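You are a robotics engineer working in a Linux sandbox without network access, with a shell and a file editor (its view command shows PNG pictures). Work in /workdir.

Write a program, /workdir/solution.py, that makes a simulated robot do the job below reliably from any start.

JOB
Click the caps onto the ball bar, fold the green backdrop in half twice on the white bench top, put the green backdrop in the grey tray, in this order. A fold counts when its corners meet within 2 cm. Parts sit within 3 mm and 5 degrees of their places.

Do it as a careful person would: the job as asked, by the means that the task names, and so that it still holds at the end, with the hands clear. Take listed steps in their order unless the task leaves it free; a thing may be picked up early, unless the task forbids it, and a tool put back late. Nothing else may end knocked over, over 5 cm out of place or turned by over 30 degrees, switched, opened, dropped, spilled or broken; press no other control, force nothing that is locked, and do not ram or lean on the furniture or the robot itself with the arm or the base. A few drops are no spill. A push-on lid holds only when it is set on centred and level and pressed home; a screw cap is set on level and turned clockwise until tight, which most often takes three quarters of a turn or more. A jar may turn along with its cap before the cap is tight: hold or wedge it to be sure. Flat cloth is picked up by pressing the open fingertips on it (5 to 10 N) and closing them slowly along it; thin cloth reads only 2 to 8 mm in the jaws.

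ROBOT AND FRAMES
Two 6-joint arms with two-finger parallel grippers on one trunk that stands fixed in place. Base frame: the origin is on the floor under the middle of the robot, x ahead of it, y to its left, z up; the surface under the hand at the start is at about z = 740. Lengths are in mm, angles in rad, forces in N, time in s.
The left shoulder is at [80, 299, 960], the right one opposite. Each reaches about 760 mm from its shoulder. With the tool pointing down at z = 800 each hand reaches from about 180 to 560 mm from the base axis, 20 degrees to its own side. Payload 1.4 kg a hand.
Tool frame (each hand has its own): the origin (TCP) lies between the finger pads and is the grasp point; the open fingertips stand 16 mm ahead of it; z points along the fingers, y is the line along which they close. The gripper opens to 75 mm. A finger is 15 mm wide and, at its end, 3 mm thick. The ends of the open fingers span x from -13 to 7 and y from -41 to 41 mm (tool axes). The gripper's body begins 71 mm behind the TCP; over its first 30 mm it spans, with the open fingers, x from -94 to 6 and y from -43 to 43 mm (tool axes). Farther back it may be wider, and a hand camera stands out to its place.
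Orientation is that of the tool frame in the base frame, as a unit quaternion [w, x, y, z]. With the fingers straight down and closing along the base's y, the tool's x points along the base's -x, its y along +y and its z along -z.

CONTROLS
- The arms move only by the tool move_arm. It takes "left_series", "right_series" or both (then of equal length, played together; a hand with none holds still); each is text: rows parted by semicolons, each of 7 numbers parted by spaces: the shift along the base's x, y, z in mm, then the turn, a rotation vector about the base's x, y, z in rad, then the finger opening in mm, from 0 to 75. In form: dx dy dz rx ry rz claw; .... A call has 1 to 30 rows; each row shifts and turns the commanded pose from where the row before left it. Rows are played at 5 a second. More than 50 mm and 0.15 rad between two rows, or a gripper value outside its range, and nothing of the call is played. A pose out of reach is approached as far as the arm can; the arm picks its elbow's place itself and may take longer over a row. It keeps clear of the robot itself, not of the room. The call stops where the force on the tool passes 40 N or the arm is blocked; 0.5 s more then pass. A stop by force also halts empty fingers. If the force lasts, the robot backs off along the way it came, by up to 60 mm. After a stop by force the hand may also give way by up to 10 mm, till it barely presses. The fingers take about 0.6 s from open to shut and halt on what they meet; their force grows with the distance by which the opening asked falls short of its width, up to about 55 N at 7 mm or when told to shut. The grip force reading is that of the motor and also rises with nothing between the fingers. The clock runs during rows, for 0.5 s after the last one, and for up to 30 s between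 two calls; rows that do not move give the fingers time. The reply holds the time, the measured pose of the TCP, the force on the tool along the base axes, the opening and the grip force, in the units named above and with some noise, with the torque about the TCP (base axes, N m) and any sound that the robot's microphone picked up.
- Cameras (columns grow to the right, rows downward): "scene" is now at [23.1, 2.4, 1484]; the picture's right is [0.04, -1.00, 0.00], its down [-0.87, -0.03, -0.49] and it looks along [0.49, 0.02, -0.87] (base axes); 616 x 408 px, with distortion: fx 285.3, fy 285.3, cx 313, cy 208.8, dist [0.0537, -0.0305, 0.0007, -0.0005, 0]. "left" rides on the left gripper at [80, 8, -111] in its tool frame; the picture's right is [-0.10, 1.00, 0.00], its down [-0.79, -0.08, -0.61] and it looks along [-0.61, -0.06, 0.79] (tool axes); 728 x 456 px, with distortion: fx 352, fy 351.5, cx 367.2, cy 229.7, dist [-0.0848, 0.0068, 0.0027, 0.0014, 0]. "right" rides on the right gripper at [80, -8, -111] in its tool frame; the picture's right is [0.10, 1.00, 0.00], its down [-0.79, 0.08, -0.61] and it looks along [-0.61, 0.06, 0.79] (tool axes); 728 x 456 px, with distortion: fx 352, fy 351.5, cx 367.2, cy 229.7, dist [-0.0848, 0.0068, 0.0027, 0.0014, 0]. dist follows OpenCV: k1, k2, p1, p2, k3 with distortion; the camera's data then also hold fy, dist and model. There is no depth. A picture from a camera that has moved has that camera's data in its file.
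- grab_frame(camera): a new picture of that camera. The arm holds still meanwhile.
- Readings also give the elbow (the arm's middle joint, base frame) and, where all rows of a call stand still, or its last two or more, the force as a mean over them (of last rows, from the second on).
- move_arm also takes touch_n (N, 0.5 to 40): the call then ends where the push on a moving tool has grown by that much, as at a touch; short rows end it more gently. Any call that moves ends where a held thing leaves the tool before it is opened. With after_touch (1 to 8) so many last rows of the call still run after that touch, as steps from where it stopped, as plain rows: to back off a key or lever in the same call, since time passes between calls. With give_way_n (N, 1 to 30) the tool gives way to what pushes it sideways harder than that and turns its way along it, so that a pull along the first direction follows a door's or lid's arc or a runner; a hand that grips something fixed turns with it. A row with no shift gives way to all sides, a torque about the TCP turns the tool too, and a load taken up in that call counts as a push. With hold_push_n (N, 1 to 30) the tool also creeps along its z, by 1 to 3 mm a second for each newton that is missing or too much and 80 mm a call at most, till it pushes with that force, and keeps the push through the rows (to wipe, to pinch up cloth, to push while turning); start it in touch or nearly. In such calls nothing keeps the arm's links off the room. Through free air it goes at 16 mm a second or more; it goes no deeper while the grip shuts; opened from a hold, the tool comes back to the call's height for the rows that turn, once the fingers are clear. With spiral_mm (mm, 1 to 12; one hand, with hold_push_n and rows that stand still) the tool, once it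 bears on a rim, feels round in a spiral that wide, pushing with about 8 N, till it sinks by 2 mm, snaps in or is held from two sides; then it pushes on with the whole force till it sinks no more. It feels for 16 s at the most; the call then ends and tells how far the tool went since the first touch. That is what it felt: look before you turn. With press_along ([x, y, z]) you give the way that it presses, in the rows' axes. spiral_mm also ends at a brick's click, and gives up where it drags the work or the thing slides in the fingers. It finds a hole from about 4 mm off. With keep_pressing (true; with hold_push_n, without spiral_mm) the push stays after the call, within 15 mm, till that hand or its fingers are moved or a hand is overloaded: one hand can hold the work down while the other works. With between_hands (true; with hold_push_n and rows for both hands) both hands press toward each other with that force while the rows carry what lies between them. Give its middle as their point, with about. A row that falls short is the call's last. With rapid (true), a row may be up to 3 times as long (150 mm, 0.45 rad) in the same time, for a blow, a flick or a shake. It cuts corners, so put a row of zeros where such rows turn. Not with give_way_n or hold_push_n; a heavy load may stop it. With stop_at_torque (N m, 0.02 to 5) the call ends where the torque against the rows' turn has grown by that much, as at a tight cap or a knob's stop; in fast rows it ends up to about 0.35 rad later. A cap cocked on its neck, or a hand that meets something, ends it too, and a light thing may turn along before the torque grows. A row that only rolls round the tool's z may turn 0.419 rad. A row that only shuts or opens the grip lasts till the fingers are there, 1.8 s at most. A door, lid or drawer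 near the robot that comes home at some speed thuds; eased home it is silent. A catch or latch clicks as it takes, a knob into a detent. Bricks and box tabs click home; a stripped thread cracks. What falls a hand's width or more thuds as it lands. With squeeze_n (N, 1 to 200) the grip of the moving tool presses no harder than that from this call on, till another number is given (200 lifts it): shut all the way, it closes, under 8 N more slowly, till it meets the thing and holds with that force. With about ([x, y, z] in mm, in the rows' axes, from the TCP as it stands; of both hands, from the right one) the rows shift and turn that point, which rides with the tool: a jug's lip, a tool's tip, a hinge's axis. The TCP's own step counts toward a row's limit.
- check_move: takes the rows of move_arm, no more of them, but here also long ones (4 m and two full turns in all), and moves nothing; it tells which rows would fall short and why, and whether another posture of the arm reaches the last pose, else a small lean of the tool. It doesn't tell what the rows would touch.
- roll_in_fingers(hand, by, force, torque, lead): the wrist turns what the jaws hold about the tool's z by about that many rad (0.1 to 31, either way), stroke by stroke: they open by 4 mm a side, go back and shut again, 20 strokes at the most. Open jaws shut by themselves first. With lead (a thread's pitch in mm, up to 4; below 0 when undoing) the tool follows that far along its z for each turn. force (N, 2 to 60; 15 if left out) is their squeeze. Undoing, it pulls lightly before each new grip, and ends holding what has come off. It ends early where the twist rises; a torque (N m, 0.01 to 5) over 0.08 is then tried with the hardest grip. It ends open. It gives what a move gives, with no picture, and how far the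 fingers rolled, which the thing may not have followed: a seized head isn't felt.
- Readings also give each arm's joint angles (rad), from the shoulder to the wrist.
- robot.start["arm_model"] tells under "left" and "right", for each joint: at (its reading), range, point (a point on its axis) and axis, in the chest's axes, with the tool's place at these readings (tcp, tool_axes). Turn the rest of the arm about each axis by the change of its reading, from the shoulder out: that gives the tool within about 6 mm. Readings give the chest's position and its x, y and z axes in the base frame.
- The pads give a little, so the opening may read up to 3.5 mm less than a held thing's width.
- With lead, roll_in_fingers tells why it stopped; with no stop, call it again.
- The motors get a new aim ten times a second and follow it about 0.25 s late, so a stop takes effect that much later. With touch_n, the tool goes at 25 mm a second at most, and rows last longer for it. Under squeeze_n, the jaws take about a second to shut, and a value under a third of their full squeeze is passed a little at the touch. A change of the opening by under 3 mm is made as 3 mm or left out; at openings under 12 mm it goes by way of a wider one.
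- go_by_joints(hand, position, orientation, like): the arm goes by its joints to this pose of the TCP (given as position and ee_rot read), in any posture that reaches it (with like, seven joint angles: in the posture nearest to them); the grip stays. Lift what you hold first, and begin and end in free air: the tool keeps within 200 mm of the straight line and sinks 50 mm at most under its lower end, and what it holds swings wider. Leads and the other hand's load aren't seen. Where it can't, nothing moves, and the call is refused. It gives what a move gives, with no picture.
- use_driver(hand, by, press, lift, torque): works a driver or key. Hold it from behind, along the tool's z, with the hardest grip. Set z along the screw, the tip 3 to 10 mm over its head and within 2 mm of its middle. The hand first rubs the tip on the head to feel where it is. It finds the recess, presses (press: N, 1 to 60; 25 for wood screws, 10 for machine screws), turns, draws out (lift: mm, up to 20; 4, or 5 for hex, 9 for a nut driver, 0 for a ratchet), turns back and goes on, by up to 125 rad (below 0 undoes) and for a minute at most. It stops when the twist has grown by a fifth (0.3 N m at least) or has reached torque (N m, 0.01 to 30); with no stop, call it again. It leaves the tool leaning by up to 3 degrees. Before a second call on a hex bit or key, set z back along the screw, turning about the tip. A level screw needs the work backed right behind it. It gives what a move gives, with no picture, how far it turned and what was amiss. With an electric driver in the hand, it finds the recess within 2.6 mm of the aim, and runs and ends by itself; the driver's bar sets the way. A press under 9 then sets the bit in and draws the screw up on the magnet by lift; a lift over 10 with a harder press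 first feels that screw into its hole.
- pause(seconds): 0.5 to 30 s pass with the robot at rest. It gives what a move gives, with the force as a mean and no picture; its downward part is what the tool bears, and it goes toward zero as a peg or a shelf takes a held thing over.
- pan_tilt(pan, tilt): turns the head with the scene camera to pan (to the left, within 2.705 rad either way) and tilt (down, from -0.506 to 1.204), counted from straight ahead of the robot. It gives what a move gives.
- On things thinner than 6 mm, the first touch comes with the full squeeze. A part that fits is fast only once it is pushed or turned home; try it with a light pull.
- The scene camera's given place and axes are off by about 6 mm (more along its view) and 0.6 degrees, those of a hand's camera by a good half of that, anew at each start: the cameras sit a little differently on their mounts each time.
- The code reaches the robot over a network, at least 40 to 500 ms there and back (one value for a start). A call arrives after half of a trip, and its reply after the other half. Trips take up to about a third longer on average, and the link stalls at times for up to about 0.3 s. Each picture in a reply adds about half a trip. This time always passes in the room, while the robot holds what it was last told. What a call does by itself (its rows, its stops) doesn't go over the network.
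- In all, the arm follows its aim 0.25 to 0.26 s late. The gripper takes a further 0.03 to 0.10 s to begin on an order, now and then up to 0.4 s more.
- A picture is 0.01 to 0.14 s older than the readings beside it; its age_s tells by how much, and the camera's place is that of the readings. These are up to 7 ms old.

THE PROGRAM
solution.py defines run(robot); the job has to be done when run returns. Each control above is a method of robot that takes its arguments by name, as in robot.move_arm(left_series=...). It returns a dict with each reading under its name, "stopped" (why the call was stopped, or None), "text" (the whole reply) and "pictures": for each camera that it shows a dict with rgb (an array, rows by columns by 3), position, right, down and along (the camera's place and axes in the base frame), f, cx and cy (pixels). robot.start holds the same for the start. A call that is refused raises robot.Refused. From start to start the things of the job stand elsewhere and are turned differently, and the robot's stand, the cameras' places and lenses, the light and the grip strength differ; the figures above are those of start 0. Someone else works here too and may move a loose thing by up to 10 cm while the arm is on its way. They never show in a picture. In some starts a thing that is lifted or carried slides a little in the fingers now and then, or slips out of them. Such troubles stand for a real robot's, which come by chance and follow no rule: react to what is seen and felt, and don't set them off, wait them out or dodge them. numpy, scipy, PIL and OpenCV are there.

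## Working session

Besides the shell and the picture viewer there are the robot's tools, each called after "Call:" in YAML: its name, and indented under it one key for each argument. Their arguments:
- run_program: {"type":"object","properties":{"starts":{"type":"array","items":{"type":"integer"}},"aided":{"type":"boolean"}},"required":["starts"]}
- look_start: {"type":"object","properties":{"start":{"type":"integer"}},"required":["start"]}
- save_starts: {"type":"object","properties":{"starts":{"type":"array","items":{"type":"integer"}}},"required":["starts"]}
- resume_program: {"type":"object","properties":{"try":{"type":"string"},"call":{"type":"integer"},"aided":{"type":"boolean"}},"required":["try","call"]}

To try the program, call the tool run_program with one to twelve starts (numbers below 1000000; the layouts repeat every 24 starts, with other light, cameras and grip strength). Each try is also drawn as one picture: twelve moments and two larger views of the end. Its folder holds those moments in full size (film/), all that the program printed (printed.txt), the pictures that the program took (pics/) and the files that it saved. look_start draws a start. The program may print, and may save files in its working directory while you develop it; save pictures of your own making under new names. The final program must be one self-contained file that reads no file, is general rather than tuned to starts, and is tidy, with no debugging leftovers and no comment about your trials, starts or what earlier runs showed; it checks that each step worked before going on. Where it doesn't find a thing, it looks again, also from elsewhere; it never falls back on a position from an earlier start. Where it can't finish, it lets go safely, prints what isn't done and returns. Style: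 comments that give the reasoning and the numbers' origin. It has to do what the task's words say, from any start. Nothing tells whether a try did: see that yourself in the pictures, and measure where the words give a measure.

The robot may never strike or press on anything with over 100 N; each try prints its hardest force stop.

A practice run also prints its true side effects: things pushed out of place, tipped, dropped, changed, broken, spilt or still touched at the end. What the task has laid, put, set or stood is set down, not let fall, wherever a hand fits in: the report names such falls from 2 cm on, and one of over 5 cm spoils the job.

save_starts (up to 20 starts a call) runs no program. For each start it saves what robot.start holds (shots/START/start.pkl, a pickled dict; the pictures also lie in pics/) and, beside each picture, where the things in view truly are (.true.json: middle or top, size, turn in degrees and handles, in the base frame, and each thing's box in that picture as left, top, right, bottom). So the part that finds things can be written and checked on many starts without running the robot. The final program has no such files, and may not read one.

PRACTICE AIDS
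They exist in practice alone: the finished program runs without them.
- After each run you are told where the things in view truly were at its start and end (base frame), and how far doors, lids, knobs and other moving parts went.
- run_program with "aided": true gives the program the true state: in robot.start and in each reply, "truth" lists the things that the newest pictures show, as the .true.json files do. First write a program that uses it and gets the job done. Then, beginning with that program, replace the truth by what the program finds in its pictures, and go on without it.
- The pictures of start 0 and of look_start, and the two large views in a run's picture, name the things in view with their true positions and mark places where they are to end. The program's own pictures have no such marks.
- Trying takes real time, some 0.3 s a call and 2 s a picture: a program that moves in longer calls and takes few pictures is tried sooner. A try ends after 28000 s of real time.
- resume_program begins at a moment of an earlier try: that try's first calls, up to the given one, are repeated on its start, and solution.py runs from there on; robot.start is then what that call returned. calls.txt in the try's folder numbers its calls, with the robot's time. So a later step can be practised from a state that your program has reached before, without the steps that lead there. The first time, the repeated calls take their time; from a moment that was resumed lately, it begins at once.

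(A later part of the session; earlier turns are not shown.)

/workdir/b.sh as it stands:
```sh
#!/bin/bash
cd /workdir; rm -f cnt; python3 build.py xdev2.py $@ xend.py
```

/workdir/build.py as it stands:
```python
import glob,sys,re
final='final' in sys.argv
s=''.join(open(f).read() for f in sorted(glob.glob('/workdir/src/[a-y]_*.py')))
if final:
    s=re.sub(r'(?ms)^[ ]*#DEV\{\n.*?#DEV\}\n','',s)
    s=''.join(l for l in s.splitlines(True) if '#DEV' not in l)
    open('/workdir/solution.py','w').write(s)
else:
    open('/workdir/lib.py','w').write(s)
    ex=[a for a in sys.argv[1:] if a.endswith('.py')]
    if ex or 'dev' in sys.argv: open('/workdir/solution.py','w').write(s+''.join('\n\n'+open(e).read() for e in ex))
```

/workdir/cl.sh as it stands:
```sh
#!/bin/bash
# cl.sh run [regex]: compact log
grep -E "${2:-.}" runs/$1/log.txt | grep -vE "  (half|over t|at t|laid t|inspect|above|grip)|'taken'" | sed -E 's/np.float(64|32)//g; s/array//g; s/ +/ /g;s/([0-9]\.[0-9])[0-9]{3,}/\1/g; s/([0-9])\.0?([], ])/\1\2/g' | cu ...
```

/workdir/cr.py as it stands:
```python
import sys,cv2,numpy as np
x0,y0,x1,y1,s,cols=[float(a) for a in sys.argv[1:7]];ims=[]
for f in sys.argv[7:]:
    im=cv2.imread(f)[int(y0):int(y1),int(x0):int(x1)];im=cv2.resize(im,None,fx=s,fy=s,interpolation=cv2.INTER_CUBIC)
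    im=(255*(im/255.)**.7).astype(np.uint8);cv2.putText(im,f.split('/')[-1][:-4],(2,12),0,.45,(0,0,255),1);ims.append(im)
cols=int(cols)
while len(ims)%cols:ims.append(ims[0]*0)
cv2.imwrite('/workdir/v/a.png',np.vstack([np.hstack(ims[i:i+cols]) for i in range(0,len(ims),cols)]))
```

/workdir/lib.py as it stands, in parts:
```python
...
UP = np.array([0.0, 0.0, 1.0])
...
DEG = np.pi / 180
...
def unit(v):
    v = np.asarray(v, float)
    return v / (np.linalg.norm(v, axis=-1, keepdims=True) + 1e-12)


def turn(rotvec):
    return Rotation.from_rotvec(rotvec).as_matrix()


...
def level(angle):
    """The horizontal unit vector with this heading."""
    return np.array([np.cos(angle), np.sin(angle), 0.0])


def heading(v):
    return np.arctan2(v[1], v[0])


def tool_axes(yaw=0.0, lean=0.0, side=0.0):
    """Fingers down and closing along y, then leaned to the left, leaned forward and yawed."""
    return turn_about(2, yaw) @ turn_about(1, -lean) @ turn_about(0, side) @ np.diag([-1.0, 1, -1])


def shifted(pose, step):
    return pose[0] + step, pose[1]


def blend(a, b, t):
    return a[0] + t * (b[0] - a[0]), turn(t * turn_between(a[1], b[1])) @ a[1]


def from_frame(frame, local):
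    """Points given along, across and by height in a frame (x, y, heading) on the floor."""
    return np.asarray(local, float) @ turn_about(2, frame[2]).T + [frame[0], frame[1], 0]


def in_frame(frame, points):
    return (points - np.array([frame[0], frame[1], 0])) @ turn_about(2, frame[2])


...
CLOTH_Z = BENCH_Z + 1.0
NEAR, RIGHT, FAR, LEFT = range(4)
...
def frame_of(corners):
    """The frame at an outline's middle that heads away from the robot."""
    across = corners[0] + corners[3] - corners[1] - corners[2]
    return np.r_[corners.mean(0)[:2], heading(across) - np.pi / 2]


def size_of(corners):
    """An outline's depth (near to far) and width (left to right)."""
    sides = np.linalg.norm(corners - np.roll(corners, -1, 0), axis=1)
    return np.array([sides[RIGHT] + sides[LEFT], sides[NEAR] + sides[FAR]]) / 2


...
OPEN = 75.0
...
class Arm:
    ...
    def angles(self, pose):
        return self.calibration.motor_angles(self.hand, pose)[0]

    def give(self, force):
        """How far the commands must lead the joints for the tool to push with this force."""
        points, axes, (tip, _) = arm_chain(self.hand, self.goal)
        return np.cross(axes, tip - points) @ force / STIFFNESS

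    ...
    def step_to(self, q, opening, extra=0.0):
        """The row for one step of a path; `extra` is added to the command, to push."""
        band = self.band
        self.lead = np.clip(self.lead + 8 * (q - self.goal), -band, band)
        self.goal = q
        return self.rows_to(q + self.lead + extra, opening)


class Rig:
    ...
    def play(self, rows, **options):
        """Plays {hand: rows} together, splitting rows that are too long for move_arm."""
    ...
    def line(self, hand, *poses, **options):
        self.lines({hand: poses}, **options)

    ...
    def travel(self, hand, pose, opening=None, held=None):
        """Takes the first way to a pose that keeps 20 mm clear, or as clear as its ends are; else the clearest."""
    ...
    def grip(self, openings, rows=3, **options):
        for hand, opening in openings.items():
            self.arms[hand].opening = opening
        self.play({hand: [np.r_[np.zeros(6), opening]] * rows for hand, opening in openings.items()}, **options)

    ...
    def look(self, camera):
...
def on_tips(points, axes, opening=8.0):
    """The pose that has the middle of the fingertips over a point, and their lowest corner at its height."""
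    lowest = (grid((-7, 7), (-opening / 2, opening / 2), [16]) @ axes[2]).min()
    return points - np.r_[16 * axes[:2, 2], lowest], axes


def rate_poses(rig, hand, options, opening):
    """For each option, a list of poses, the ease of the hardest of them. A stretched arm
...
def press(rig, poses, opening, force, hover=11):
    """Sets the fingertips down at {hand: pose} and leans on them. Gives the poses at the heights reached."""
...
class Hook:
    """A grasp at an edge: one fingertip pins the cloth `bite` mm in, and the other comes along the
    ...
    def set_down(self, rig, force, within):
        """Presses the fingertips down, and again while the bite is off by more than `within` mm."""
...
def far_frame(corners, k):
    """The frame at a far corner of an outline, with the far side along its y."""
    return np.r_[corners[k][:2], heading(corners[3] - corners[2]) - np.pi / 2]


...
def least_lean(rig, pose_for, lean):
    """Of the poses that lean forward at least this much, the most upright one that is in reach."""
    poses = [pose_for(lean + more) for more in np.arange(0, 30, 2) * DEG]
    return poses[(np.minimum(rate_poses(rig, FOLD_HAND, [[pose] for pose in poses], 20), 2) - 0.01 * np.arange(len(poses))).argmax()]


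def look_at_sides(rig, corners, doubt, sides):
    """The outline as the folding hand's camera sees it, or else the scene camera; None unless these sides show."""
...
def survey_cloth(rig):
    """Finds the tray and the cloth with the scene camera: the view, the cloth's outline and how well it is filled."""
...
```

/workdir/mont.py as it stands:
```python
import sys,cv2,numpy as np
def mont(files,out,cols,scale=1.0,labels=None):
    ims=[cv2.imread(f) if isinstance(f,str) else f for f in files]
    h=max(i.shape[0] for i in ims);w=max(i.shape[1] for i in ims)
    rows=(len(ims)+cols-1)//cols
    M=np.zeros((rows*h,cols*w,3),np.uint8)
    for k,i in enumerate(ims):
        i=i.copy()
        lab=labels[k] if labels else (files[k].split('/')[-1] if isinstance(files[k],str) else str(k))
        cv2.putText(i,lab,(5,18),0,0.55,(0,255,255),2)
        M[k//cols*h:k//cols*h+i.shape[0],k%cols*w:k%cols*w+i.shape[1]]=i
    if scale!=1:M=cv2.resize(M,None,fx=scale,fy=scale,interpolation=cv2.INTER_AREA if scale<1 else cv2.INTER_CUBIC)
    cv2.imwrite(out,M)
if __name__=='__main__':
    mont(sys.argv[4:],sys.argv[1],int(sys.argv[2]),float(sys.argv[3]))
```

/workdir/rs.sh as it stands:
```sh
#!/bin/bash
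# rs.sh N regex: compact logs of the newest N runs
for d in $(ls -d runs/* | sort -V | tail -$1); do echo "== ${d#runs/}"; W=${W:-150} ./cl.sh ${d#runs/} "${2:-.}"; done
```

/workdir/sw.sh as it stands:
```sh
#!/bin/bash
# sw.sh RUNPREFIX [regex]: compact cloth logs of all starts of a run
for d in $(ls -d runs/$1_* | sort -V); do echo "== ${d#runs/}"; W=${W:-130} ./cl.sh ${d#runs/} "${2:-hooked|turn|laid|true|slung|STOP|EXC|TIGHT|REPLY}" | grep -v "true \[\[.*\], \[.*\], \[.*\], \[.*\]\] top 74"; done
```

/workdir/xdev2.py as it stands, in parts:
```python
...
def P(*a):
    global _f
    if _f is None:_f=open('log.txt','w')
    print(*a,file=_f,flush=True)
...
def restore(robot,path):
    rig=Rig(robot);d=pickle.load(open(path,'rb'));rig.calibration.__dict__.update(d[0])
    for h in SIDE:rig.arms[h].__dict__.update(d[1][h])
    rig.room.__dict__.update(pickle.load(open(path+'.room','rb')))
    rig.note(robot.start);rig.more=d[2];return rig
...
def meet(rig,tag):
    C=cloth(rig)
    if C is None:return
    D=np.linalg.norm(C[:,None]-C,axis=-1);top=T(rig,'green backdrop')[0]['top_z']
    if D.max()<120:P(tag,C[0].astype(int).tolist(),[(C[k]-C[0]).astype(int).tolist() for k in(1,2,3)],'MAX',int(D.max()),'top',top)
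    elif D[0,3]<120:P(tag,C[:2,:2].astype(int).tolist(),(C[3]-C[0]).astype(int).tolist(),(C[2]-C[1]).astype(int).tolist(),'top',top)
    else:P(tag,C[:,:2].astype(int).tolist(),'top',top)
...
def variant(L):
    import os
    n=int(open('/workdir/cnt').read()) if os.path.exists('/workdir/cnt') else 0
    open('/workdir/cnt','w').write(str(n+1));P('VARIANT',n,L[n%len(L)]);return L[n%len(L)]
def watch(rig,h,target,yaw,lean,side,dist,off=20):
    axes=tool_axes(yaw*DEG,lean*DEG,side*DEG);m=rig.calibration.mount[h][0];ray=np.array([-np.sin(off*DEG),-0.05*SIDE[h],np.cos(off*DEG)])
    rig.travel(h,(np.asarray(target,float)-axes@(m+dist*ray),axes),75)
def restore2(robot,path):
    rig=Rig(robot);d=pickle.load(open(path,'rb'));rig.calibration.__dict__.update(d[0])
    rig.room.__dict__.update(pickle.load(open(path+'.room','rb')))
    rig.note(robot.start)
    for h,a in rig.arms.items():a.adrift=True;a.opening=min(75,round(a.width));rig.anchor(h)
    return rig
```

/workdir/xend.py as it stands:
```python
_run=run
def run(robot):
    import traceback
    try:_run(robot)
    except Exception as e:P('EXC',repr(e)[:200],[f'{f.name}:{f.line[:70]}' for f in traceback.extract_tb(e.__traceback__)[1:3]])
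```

View /workdir/v/a.png

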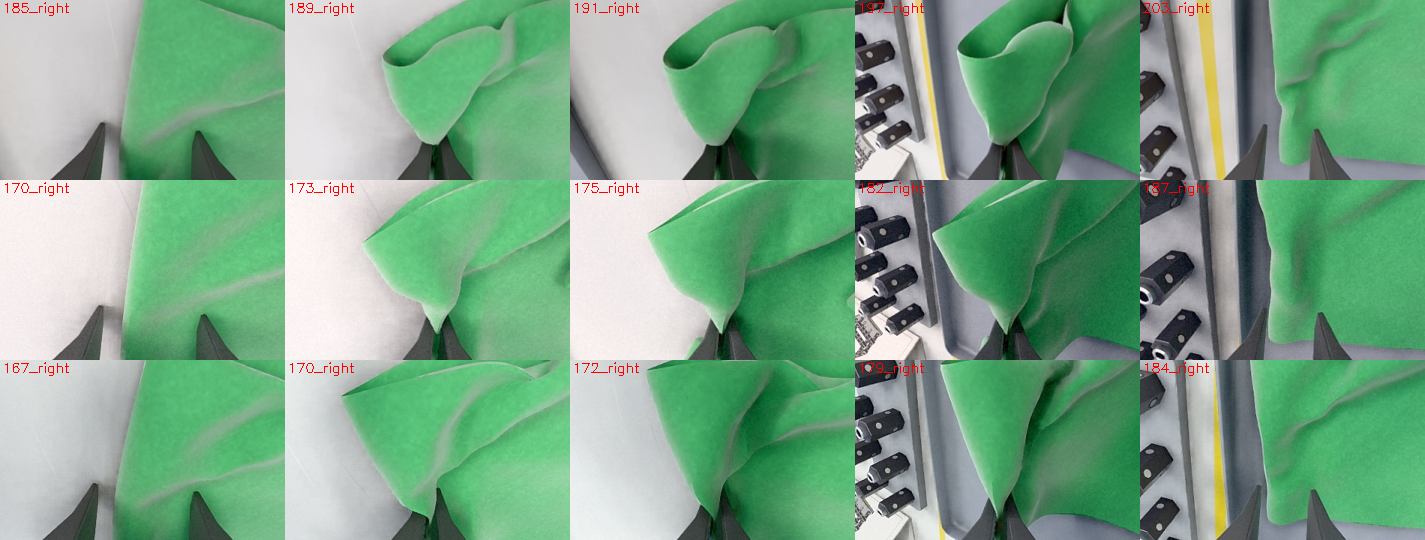

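```bash
cd /workdir
cat > x79.py <<'E'
def stroke(rig,end,x,y,F,ride,lean=None,to=OPEN,floor=CLOTH_Z):
    h='right';arm=rig.arms[h];left=level(end[2]+np.pi/2)
    def poses(lean):
        axes=turn(ride*DEG*np.cross(left,UP))@tool_axes(end[2],lean)
        pin=on_tips(from_frame(end,[x,y,floor+5]),axes)
        return [shifted(pin,axes[:,1]*w/2) for w in (4,to)]
    leans=np.arange(0,42,3)*DEG;lean=leans[(rate_poses(rig,h,[poses(l) for l in leans],OPEN)-leans).argmax()]
    shut,spread=poses(lean);rig.travel(h,shifted(shut,40*UP),0)
    sink=press(rig,{h:shut},0,F,hover=14)[h][0]-shut[0];push=arm.give(-F*UP)
    rig.play({h:[arm.step_to(arm.angles(shifted(blend(shut,spread,(w-4)/(to-4)),sink)),w,push) for w in (*np.arange(12,to,5),to-1)]})
    rig.look(h);rig.line(h,shifted(arm.target,35*UP));rig.look(h);meet(rig,f'stroke {x} {y} L{lean/DEG:.0f}')
def run(robot):
    path,x,ys,F,ride=variant(VAR)
    rig=restore2(robot,'/workdir/runs/'+path);h='right'
    view,corners,fill=survey_cloth(rig);meet(rig,'start')
    end=far_frame(corners,3);W=size_of(corners)[1];P(size_of(corners))
    watch(rig,h,(corners[2]*.7+corners[3]*.3),150,-5,0,260,25);rig.look(h)
    for y in ys:stroke(rig,end,x,y-W*(y>0),F,ride)
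    watch(rig,h,(corners[2]*.7+corners[3]*.3),150,-5,0,260,25);rig.look(h)
E
cat > xv.py <<'E'
VAR=[('155_start4/state3.pkl',-22,(8,62,-76),6,1),('155_start8/state2.pkl',-22,(8,62,-76),6,1)]
E
./b.sh xv.py x79.py
```

```text
(no output)
```

Call:
resume_program:
  try: "155_start4"
  call: 145
  aided: true

```text
start 4: the program ran to its end; ended at 306 s after 44 calls; force stops 0; side effects: none; picture: runs/174_start4/film.png
truly, at the start (base frame, mm): sphere cap middle [381.0, 436.0, 759.0], turned -113.0 degrees; sphere cap middle [459.0, 395.0, 759.0], turned 19.0 degrees; sphere cap middle [662.0, 305.0, 759.0], turned 58.0 degrees; sphere cap middle [773.0, 303.0, 759.0], turned 151.0 degrees; green backdrop middle [551.0, 37.0, 741.0], its own corners [[384.0, 213.0, 741.0], [413.0, -165.0, 741.0], [720.0, -139.0, 741.0], [687.0, 237.0, 742.0]], 99% lying open; white bench top top [598.0, -295.0, 740.0], turned -90.0 degrees; tray top [534.0, -341.0, 744.0], turned -90.0 degrees; ball bar middle [483.0, 290.0, 771.0], turned -90.0 degrees
truly, at the end (base frame, mm): sphere cap middle [381.0, 436.0, 759.0], turned -113.0 degrees; sphere cap middle [459.0, 395.0, 759.0], turned 19.0 degrees; sphere cap middle [662.0, 305.0, 759.0], turned 58.0 degrees; sphere cap middle [773.0, 303.0, 759.0], turned 151.0 degrees; green backdrop middle [465.0, -16.0, 744.0], its own corners [[545.0, 71.0, 741.0], [546.0, 61.0, 751.0], [546.0, 76.0, 747.0], [545.0, 67.0, 743.0]], 26% lying open; grey tray middle [534.0, -341.0, 752.0], turned -90.0 degrees; ball bar middle [483.0, 290.0, 771.0], turned -90.0 degrees
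```

Call:
resume_program:
  try: "155_start8"
  call: 126
  aided: true

```text
start 8: the program ran to its end; ended at 265 s after 22 calls; force stops 0; side effects: none; picture: runs/175_start8/film.png
truly, at the start (base frame, mm): sphere cap middle [396.0, 356.0, 759.0], turned -61.0 degrees; sphere cap middle [517.0, 349.0, 759.0], turned 155.0 degrees; sphere cap middle [564.0, 278.0, 759.0], turned 156.0 degrees; sphere cap middle [723.0, 272.0, 759.0], turned 1.0 degrees; green backdrop middle [544.0, -51.0, 741.0], its own corners [[375.0, 124.0, 741.0], [408.0, -254.0, 741.0], [714.0, -226.0, 741.0], [679.0, 150.0, 742.0]], 99% lying open; white bench top top [648.0, -395.0, 740.0], turned -90.0 degrees; tray top [537.0, -461.0, 744.0], turned -85.0 degrees; ball bar middle [533.0, 190.0, 771.0], turned -90.0 degrees
truly, at the end (base frame, mm): sphere cap middle [396.0, 356.0, 759.0], turned -61.0 degrees; sphere cap middle [517.0, 349.0, 759.0], turned 155.0 degrees; sphere cap middle [564.0, 278.0, 759.0], turned 156.0 degrees; sphere cap middle [723.0, 272.0, 759.0], turned 1.0 degrees; green backdrop middle [467.0, -97.0, 746.0], its own corners [[550.0, -13.0, 741.0], [547.0, -23.0, 751.0], [548.0, -5.0, 744.0], [550.0, -16.0, 743.0]], 26% lying open; white bench top top [648.0, -395.0, 740.0], turned -90.0 degrees; tray top [537.0, -461.0, 744.0], turned -85.0 degrees; ball bar middle [533.0, 190.0, 771.0], turned -90.0 degrees; red reject bin middle [110.0, 561.0, 1010.0], turned 0.0 degrees
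```

```bash
cd /workdir && ./rs.sh 2 "start|EXC|stroke|REPLY|^\["; python3 cr.py 130 0 600 300 0.75 4 $(for d in $(ls -d runs/* | sort -V | tail -2); do ls $d/pics/*right.png | sort -t/ -k4 -n | tail -8 | sed -n '1,2p;6p;8p'; done)
```

```text
== 174_start4
VARIANT 0 ('155_start4/state3.pkl', -22, (8, 62, -76), 6, 1)
start [523, 65, 741] [[1, -12, 10], [0, 6, 6], [0, -4, 2]] MAX 18 top 768.0
[157.9 192.3]
stroke -22 -184.2 L9 [528, 52, 741] [[0, -11, 10], [0, 5, 5], [0, -3, 2]] MAX 16 top 766.0
stroke -22 -130.2 L18 [535, 43, 741] [[1, -12, 11], [0, 4, 5], [0, -4, 2]] MAX 17 top 765.0
stroke -22 -76 L27 [545, 71, 741] [[1, -10, 10], [1, 5, 6], [0, -4, 2]] MAX 15 top 763.0
== 175_start8
VARIANT 1 ('155_start8/state2.pkl', -22, (8, 62, -76), 6, 1)
start [550, -13, 741] [[-3, -10, 10], [-2, 8, 3], [0, -3, 2]] MAX 19 top 770.0
[157.3 191.7]
EXC Stopped('there is no clear way') ['run:watch(rig,h,(corners[2]*.7+corners[3]*.3),150,-5,0,260,25);rig.look(h)', 'watch:rig.travel(h,(np.as(target,ls: cannot access 'runs/175_start8/pics/*right.png': No such file or directory
```

View /workdir/v/a.png

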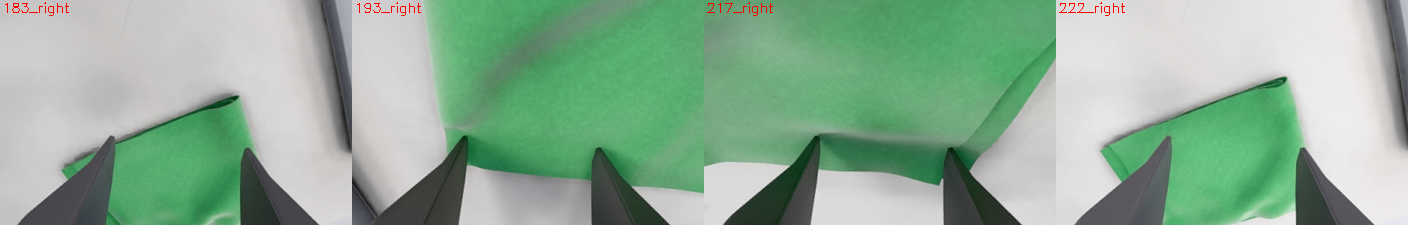

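```bash
cd /workdir && python3 cr.py 190 80 480 240 4 1 runs/174_start4/pics/183_right.png runs/174_start4/pics/222_right.png
```

```text
(no output)
```

View /workdir/v/a.png

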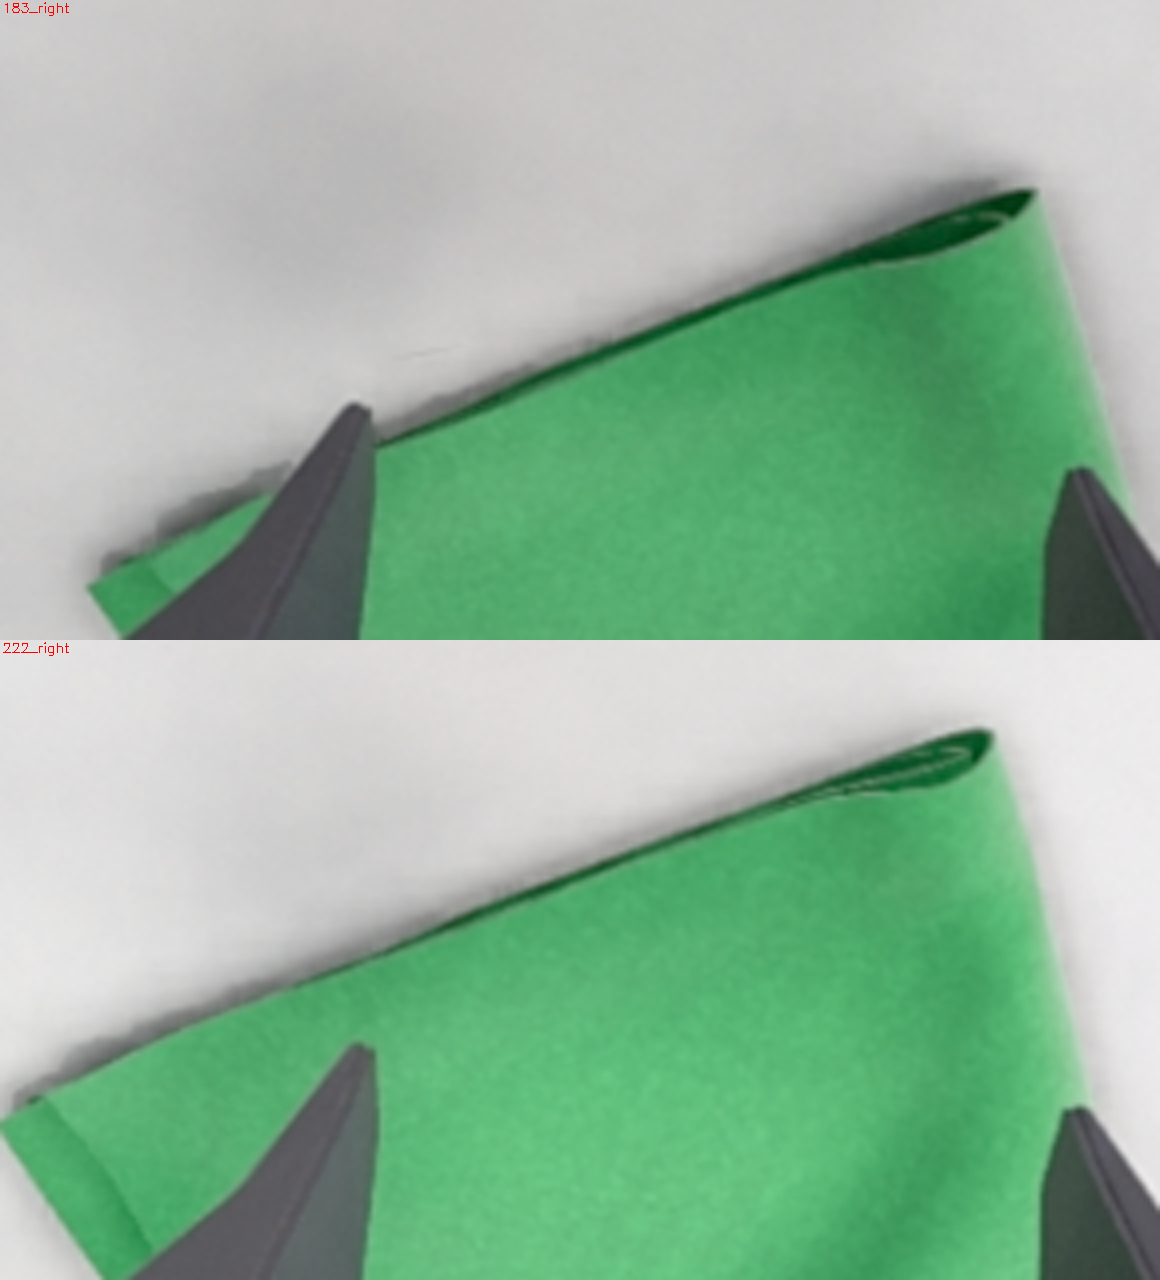

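```bash
cd /workdir
cat > x80.py <<'E'
RES={4:'155_start4/state3.pkl',1:'155_start1/state2.pkl',8:'155_start8/state2.pkl'}
def run(robot):
    S,bite,t,cap,F,inset=variant(VAR)
    rig=restore(robot,'/workdir/runs/'+RES[S]);room=rig.room;h='right'
    view,corners,fill=survey_cloth(rig);meet(rig,'start')
    def mk(c,lean):return Hook(c[3]+inset*unit(c[0]-c[3]),level(frame_of(c)[2]-np.pi/2),lean,bite,12,t,cap*DEG)
    class H(Hook):
        def pose(self,width=None):
            width=max(self.opening if width is None else width,4);tilt=min(np.arctan(self.thickness/(width+3)),self.most_tilt)
            axes=turn(tilt*np.cross(self.inward,UP))@tool_axes(heading(self.inward)+np.pi/2,self.lean)
            return on_tips(self.pin-width/2*np.cos(tilt)*self.inward-UP,axes,width)
    def mk(c,lean):return H(c[3]+inset*unit(c[0]-c[3]),level(frame_of(c)[2]-np.pi/2),lean,bite,12,t,cap*DEG)
    leans=np.arange(0,42,3)*DEG;r=rate_poses(rig,h,[[mk(corners,l).pose(),mk(corners,l).pose(0)] for l in leans],50);lean=leans[(r-leans).argmax()];P(lean/DEG,r)
    rig.travel(h,shifted(mk(corners,lean+5*DEG).pose(),80*UP),bite+12);corners=look_at_sides(rig,corners,20,{LEFT});yaw=frame_of(corners)[2]
    hook=mk(corners,lean);hook.set_down(rig,F,3);rig.look(h);meet(rig,'pressed')
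    pose=hook.shut(rig,F);rig.look(h);meet(rig,f'shut {rig.arms[h].width}')
    x,y,_=in_frame(room.tray,hook.pin);lane=x/2
    for k,(along,z,xx,s) in enumerate([(y-3,25,x,0),(y-100,150,x,0),(y-150,200,x,0),(0,200,lane,0),(-125,195,lane,0),(-115,165,lane,0),(-50,110,lane,-10),(25,40,lane,-15),(60,14,lane,-15)]):
        p=from_frame(room.tray,[xx,along,741+z])
        po=least_lean(rig,lambda a:on_tips(p,tool_axes(room.tray[2],a,s*DEG)),lean if k<2 else 10*DEG)
        rig.line(h,po,step=12)
        if k in(0,4,6,8):rig.look(h);meet(rig,f'up {rig.arms[h].width} {np.arcsin(po[1][0,2])/DEG:.0f}')
    rig.grip({h:24},rows=1);left=level(room.tray[2]+np.pi/2)
    rig.line(h,*(shifted(po,z*UP+y*left) for y,z in ((8,10),(24,25),(10,80))),step=8);rig.look(h);meet(rig,'end')
E
cat > xv.py <<'E'
VAR=[(4,42,4,10,14,72),(1,42,4,10,14,72),(8,42,4,10,14,72)]
E
./b.sh xv.py x80.py
```

```text
(no output)
```

Call:
resume_program:
  try: "155_start4"
  call: 145
  aided: true

```text
start 4: the program ran to its end; ended at 289 s after 29 calls; force stops 0; side effects: none; picture: runs/176_start4/film.png
truly, at the start (base frame, mm): sphere cap middle [381.0, 436.0, 759.0], turned -113.0 degrees; sphere cap middle [459.0, 395.0, 759.0], turned 19.0 degrees; sphere cap middle [662.0, 305.0, 759.0], turned 58.0 degrees; sphere cap middle [773.0, 303.0, 759.0], turned 151.0 degrees; green backdrop middle [551.0, 37.0, 741.0], its own corners [[384.0, 213.0, 741.0], [413.0, -165.0, 741.0], [720.0, -139.0, 741.0], [687.0, 237.0, 742.0]], 99% lying open; white bench top top [598.0, -295.0, 740.0], turned -90.0 degrees; tray top [534.0, -341.0, 744.0], turned -90.0 degrees; ball bar middle [483.0, 290.0, 771.0], turned -90.0 degrees
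truly, at the end (base frame, mm): sphere cap middle [381.0, 436.0, 759.0], turned -113.0 degrees; sphere cap middle [459.0, 395.0, 759.0], turned 19.0 degrees; sphere cap middle [662.0, 305.0, 759.0], turned 58.0 degrees; sphere cap middle [773.0, 303.0, 759.0], turned 151.0 degrees; green backdrop middle [481.0, -344.0, 750.0], its own corners [[552.0, -259.0, 745.0], [564.0, -267.0, 761.0], [563.0, -251.0, 753.0], [557.0, -261.0, 747.0]], 25% lying open; white bench top top [598.0, -295.0, 740.0], turned -90.0 degrees; tray top [534.0, -341.0, 744.0], turned -90.0 degrees; grey tray middle [534.0, -341.0, 752.0], turned -90.0 degrees; hexagon post middle [509.0, -546.0, 776.0], turned -90.0 degrees; hexagon post middle [451.0, -546.0, 776.0], turned -90.0 degrees; hexagon post middle [567.0, -546.0, 776.0], turned -90.0 degrees; hexagon post middle [625.0, -546.0, 776.0], turned -90.0 degrees; post holder middle [538.0, -575.0, 747.0], turned -90.0 degrees; hexagon post middle [509.0, -604.0, 776.0], turned -90.0 degrees; hexagon post middle [567.0, -604.0, 776.0], turned -90.0 degrees; hexagon post middle [625.0, -604.0, 776.0], turned -90.0 degrees
```

Call:
resume_program:
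  try: "155_start1"
  call: 128
  aided: true

```text
start 1: the program ran to its end; ended at 299 s after 28 calls; force stops 0; side effects: none; picture: runs/177_start1/film.png
truly, at the start (base frame, mm): sphere cap middle [388.0, 440.0, 759.0], turned -104.0 degrees; sphere cap middle [473.0, 442.0, 759.0], turned -176.0 degrees; sphere cap middle [641.0, 232.0, 759.0], turned 90.0 degrees; sphere cap middle [644.0, 425.0, 759.0], turned -149.0 degrees; green backdrop middle [479.0, 13.0, 741.0], its own corners [[302.0, 180.0, 741.0], [352.0, -196.0, 741.0], [657.0, -154.0, 741.0], [604.0, 221.0, 742.0]], 99% lying open; white bench top top [548.0, -295.0, 740.0], turned -90.0 degrees; tray top [464.0, -370.0, 744.0], turned -88.0 degrees; ball bar middle [433.0, 290.0, 771.0], turned -90.0 degrees; grey tray middle [464.0, -370.0, 752.0], turned -88.0 degrees
truly, at the end (base frame, mm): sphere cap middle [388.0, 440.0, 759.0], turned -104.0 degrees; sphere cap middle [473.0, 442.0, 759.0], turned -176.0 degrees; sphere cap middle [641.0, 232.0, 759.0], turned 90.0 degrees; sphere cap middle [644.0, 425.0, 759.0], turned -149.0 degrees; green backdrop middle [442.0, -381.0, 749.0], its own corners [[516.0, -285.0, 745.0], [517.0, -303.0, 755.0], [516.0, -290.0, 757.0], [519.0, -288.0, 747.0]], 26% lying open; white bench top top [548.0, -295.0, 740.0], turned -90.0 degrees; tray top [464.0, -370.0, 744.0], turned -88.0 degrees; grey tray middle [464.0, -370.0, 752.0], turned -88.0 degrees; hexagon post middle [459.0, -546.0, 776.0], turned -90.0 degrees; hexagon post middle [401.0, -546.0, 776.0], turned -90.0 degrees; hexagon post middle [517.0, -546.0, 776.0], turned -90.0 degrees; hexagon post middle [575.0, -546.0, 776.0], turned -90.0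 degrees; post holder middle [488.0, -575.0, 747.0], turned -90.0 degrees; hexagon post middle [459.0, -604.0, 776.0], turned -90.0 degrees; hexagon post middle [517.0, -604.0, 776.0], turned -90.0 degrees; hexagon post middle [575.0, -604.0, 776.0], turned -90.0 degrees
```

Call:
resume_program:
  try: "155_start8"
  call: 126
  aided: true

```text
start 8: the program ran to its end; ended at 309 s after 29 calls; force stops 0; side effects: none; picture: runs/178_start8/film.png
truly, at the start (base frame, mm): sphere cap middle [396.0, 356.0, 759.0], turned -61.0 degrees; sphere cap middle [517.0, 349.0, 759.0], turned 155.0 degrees; sphere cap middle [564.0, 278.0, 759.0], turned 156.0 degrees; sphere cap middle [723.0, 272.0, 759.0], turned 1.0 degrees; green backdrop middle [544.0, -51.0, 741.0], its own corners [[375.0, 124.0, 741.0], [408.0, -254.0, 741.0], [714.0, -226.0, 741.0], [679.0, 150.0, 742.0]], 99% lying open; white bench top top [648.0, -395.0, 740.0], turned -90.0 degrees; tray top [537.0, -461.0, 744.0], turned -85.0 degrees; ball bar middle [533.0, 190.0, 771.0], turned -90.0 degrees
truly, at the end (base frame, mm): sphere cap middle [396.0, 356.0, 759.0], turned -61.0 degrees; sphere cap middle [517.0, 349.0, 759.0], turned 155.0 degrees; sphere cap middle [564.0, 278.0, 759.0], turned 156.0 degrees; sphere cap middle [723.0, 272.0, 759.0], turned 1.0 degrees; green backdrop middle [529.0, -459.0, 751.0], its own corners [[580.0, -356.0, 745.0], [586.0, -366.0, 757.0], [578.0, -349.0, 749.0], [584.0, -361.0, 746.0]], 25% lying open; white bench top top [648.0, -395.0, 740.0], turned -90.0 degrees; tray top [537.0, -461.0, 744.0], turned -85.0 degrees; grey tray middle [537.0, -461.0, 752.0], turned -85.0 degrees; hexagon post middle [501.0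, -646.0, 776.0], turned -90.0 degrees; hexagon post middle [559.0, -646.0, 776.0], turned -90.0 degrees; hexagon post middle [617.0, -646.0, 776.0], turned -90.0 degrees; hexagon post middle [675.0, -646.0, 776.0], turned -90.0 degrees; post holder middle [588.0, -675.0, 747.0], turned -90.0 degrees; hexagon post middle [559.0, -704.0, 776.0], turned -90.0 degrees; hexagon post middle [617.0, -704.0, 776.0], turned -90.0 degrees; hexagon post middle [675.0, -704.0, 776.0], turned -90.0 degrees
```

```bash
cd /workdir && ./rs.sh 3 "start|EXC|pressed|shut|up|end|REPLY"; python3 cr.py 170 20 550 260 0.75 5 $(for d in $(ls -d runs/* | sort -V | tail -3); do ls $d/pics/*right.png | sort -t/ -k4 -n | tail -7 | sed -n '1,2p;4p;6,7p'; done)
```

```text
== 176_start4
start [523, 65, 741] [[1, -12, 10], [0, 6, 6], [0, -4, 2]] MAX 18 top 768.0
pressed [523, 65, 741] [[1, -12, 11], [0, 6, 6], [0, -4, 2]] MAX 18 top 768.0
shut 6.2 [512, 73, 742] [[10, -16, 25], [8, -7, 34], [1, -2, 8]] MAX 35 top 780.0
up 4.8 24 [503, 53, 756] [[16, -24, 29], [14, -16, 40], [3, -1, 12]] MAX 45 top 798.0
up 4.8 16 [535, -430, 918] [[30, -32, 25], [29, -24, 38], [8, -2, 15]] MAX 53 top 969.0
up 4.8 10 [527, -358, 822] [[35, -25, 24], [35, -17, 36], [12, 0, 16]] MAX 53 top 884.0
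up 4.8 10 [547, -259, 745] [[14, -12, 22], [16, -2, 26], [4, -2, 0]] MAX 30 top 796.0
end [552, -259, 745] [[12, -8, 16], [11, 8, 8], [5, -2, 2]] MAX 21 top 784.0
== 177_start1
start [502, 74, 741] [[-11, -11, 9], [-7, 0, 4], [-1, -4, 2]] MAX 17 top 768.0
pressed [502, 74, 741] [[-15, -14, 20], [-7, 0, 4], [-1, -4, 2]] MAX 28 top 770.0
shut 7.7 [492, 77, 741] [[-12, -26, 32], [-5, -9, 26], [0, -3, 9]] MAX 42 top 773.0
up 6.7 18 [487, 65, 742] [[-6, -26, 39], [1, -14, 37], [0, -1, 8]] MAX 47 top 783.0
up 6.7 10 [501, -448, 916] [[12, -41, 25], [15, -24, 28], [7, -5, 8]] MAX 49 top 953.0
up 6.7 10 [496, -377, 825] [[14, -40, 32], [22, -35, 34], [10, -3, 13]] MAX 53 top 867.0
up 6.7 10 [513, -285, 745] [[-4, -17, 20], [3, -9, 20], [3, -3, 1]] MAX 26 top 780.0
end [516, -285, 745] [[1, -18, 10], [0, -5, 12], [3, -3, 2]] MAX 20 top 778.0
== 178_start8
start [550, -13, 741] [[-3, -10, 10], [-2, 8, 3], [0, -3, 2]] MAX 19 top 770.0
pressed [550, -13, 741] [[-3, -10, 10], [-2, 8, 4], [0, -3, 2]] MAX 19 top 769.0
shut 8.6 [534, -21, 741] [[4, -18, 28], [-4, 6, 19], [1, -3, 8]] MAX 33 top 774.0
up 7.8 6 [535, -21, 747] [[6, -20, 36], [-5, 7, 24], [1, -2, 9]] MAX 41 top 789.0
up 7.8 34 [589, -554, 956] [[-17, -59, 20], [-13, -1, 22], [-1, -4, 11]] MAX 64 top 978.0
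up 7.6 11 [587, -478, 840] [[7, -31, 36], [-8, 7, 24], [1, -1, 12]] MAX 48 top 876.0
up 7.6 11 [567, -363, 745] [[20, -24, 40], [2, 2, 31], [12, -5, 20]] MAX 50 top 786.0
end [580, -356, 745] [[6, -10, 12], [-2, 7, 4], [4, -5, 1]] MAX 20 top 773.0
```

View /workdir/v/a.png

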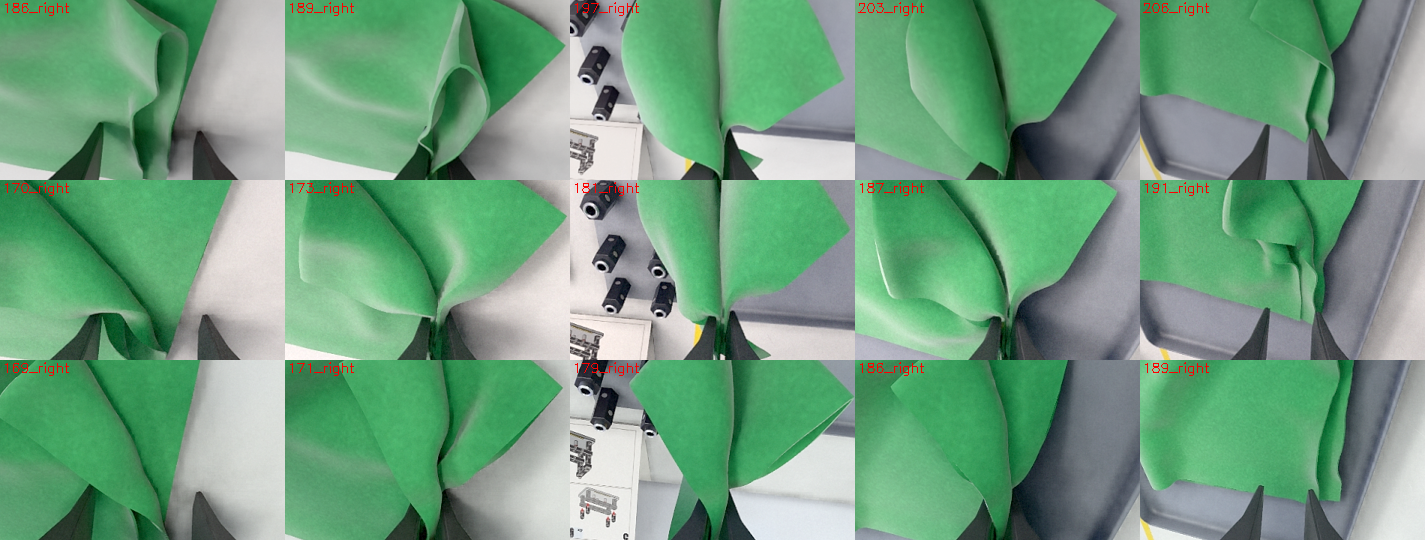

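```bash
cd /workdir; python3 - <<'E'
import cv2,glob,numpy as np
ims=[]
for s in (1,2,3,4,5,8):
    fs=sorted(glob.glob(f'runs/155_start{s}/pics/*scene.png'),key=lambda f:int(f.split('/')[-1].split('_')[0]))
    row=[]
    for f in fs[-2:]:
        im=cv2.imread(f);b,g,r=cv2.split(im.astype(int));m=(g-np.maximum(r,b)>30).astype(np.uint8)
        n,l,st,c=cv2.connectedComponentsWithStats(m);k=1+st[1:,4].argmax();x,y=c[k].astype(int)
        row.append(cv2.resize(im[y-32:y+32,x-40:x+40],None,fx=3,fy=3,interpolation=cv2.INTER_CUBIC))
    ims.append(np.vstack(row))
cv2.imwrite('v/a.png',np.hstack(ims))
E
```

```text
(no output)
```

View /workdir/v/a.png

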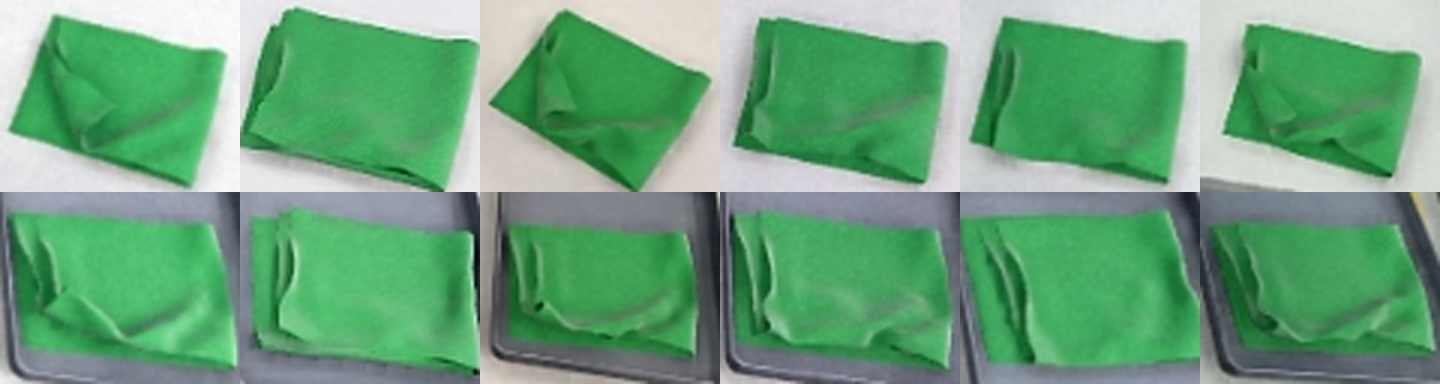

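```bash
cd /workdir && ./sw.sh 155 "hooked|turn|down" | cut -c1-150; python3 - <<'E'
import glob,subprocess
fl=[]
for s in (1,8,4,5):
    fs=sorted(glob.glob(f'runs/155_start{s}/pics/*.png'),key=lambda f:int(f.split('/')[-1].split('_')[0]))
    sc=[i for i,f in enumerate(fs) if 'scene' in f]
    k=sc[-2];r=[f for f in fs[:k] if 'right' in f][-5:];fl+=r[1:]
subprocess.run(['python3','mont.py','v/a.png','4','0.5']+fl)
E
```

```text
== 155_start1
 hooked L0 draw29 r10 miss-1 w3.5 [[492, 198], [466, -176]] [0, -3, 2] [6, 1, 8] top 783.0
 turn x-1 y-261 rot2 [[491, 93], [469, -194]] [0, -4, 2] [3, 0, 6] top 928.0
 down [3, 6, 6, 6] [493, 95, 741] [[-20, -70, 12], [-18, -70, 20], [0, -3, 2]] MAX 74 top 770.0
== 155_start2
 hooked L8 draw90 r10 miss0.5 w3.6 [[542, 260], [512, -115]] [-22, 7, 2] [11, 7, 5] top 784.0
 turn x6 y-267 rot-1 [[535, 94], [506, -196]] [-21, 7, 2] [12, 7, 7] top 929.0
 down [11, 14, 14, 14] [534, 100, 741] [[-7, -63, 15], [-1, -53, 18], [-22, 8, 3]] MAX 73 top 767.0
== 155_start3
 hooked L4 draw78 r10 miss-0.1 w3 [[560, 286], [433, -64]] [-2, -2, 2] [5, -1, 3] top 788.0
 turn x1 y-252 rot2 [[511, 135], [407, -131]] [-2, -3, 2] [5, -1, 5] top 937.0
 down [7, 10, 12, 12] [515, 140, 741] [[-41, -65, 7], [-43, -68, 14], [-2, -2, 2]] MAX 81 top 776.0
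== 155_start4
 hooked L0 draw52 r10 miss-1 w3.4 [[507, 212], [491, -160]] [1, -4, 2] [3, 0, 6] top 789.0
 turn x-11 y-251 rot2 [[514, 80], [486, -208]] [0, -4, 2] [2, 0, 6] top 931.0
 down [3, 6, 6, 6] [515, 83, 741] [[-18, -80, 12], [-22, -84, 17], [0, -4, 2]] MAX 88 top 775.0
== 155_start5
 hooked L0 draw55 r10 miss-0.3 w4.9 [[500, 217], [479, -158]] [0, -3, 2] [3, 9, 14] top 790.0
 turn x-10 y-249 rot3 [[504, 77], [480, -205]] [0, -3, 2] [5, 11, 10] top 934.0
 down [3, 6, 6, 5] [504, 81, 741] [[-15, -70, 16], [-14, -59, 26], [0, -2, 2]] MAX 73 top 768.0
== 155_start8
 hooked L0 draw30 r10 miss0.1 w3.8 [[548, 116], [518, -255]] [0, -2, 3] [3, 0, 5] top 784.0
 turn x4 y-256 rot1 [[543, 9], [516, -277]] [0, -3, 3] [9, 2, 2] top 930.0
 down [3, 6, 6, 6] [544, 6, 741] [[-16, -65, 7], [-18, -66, 10], [0, -3, 3]] MAX 69 top 774.0
```

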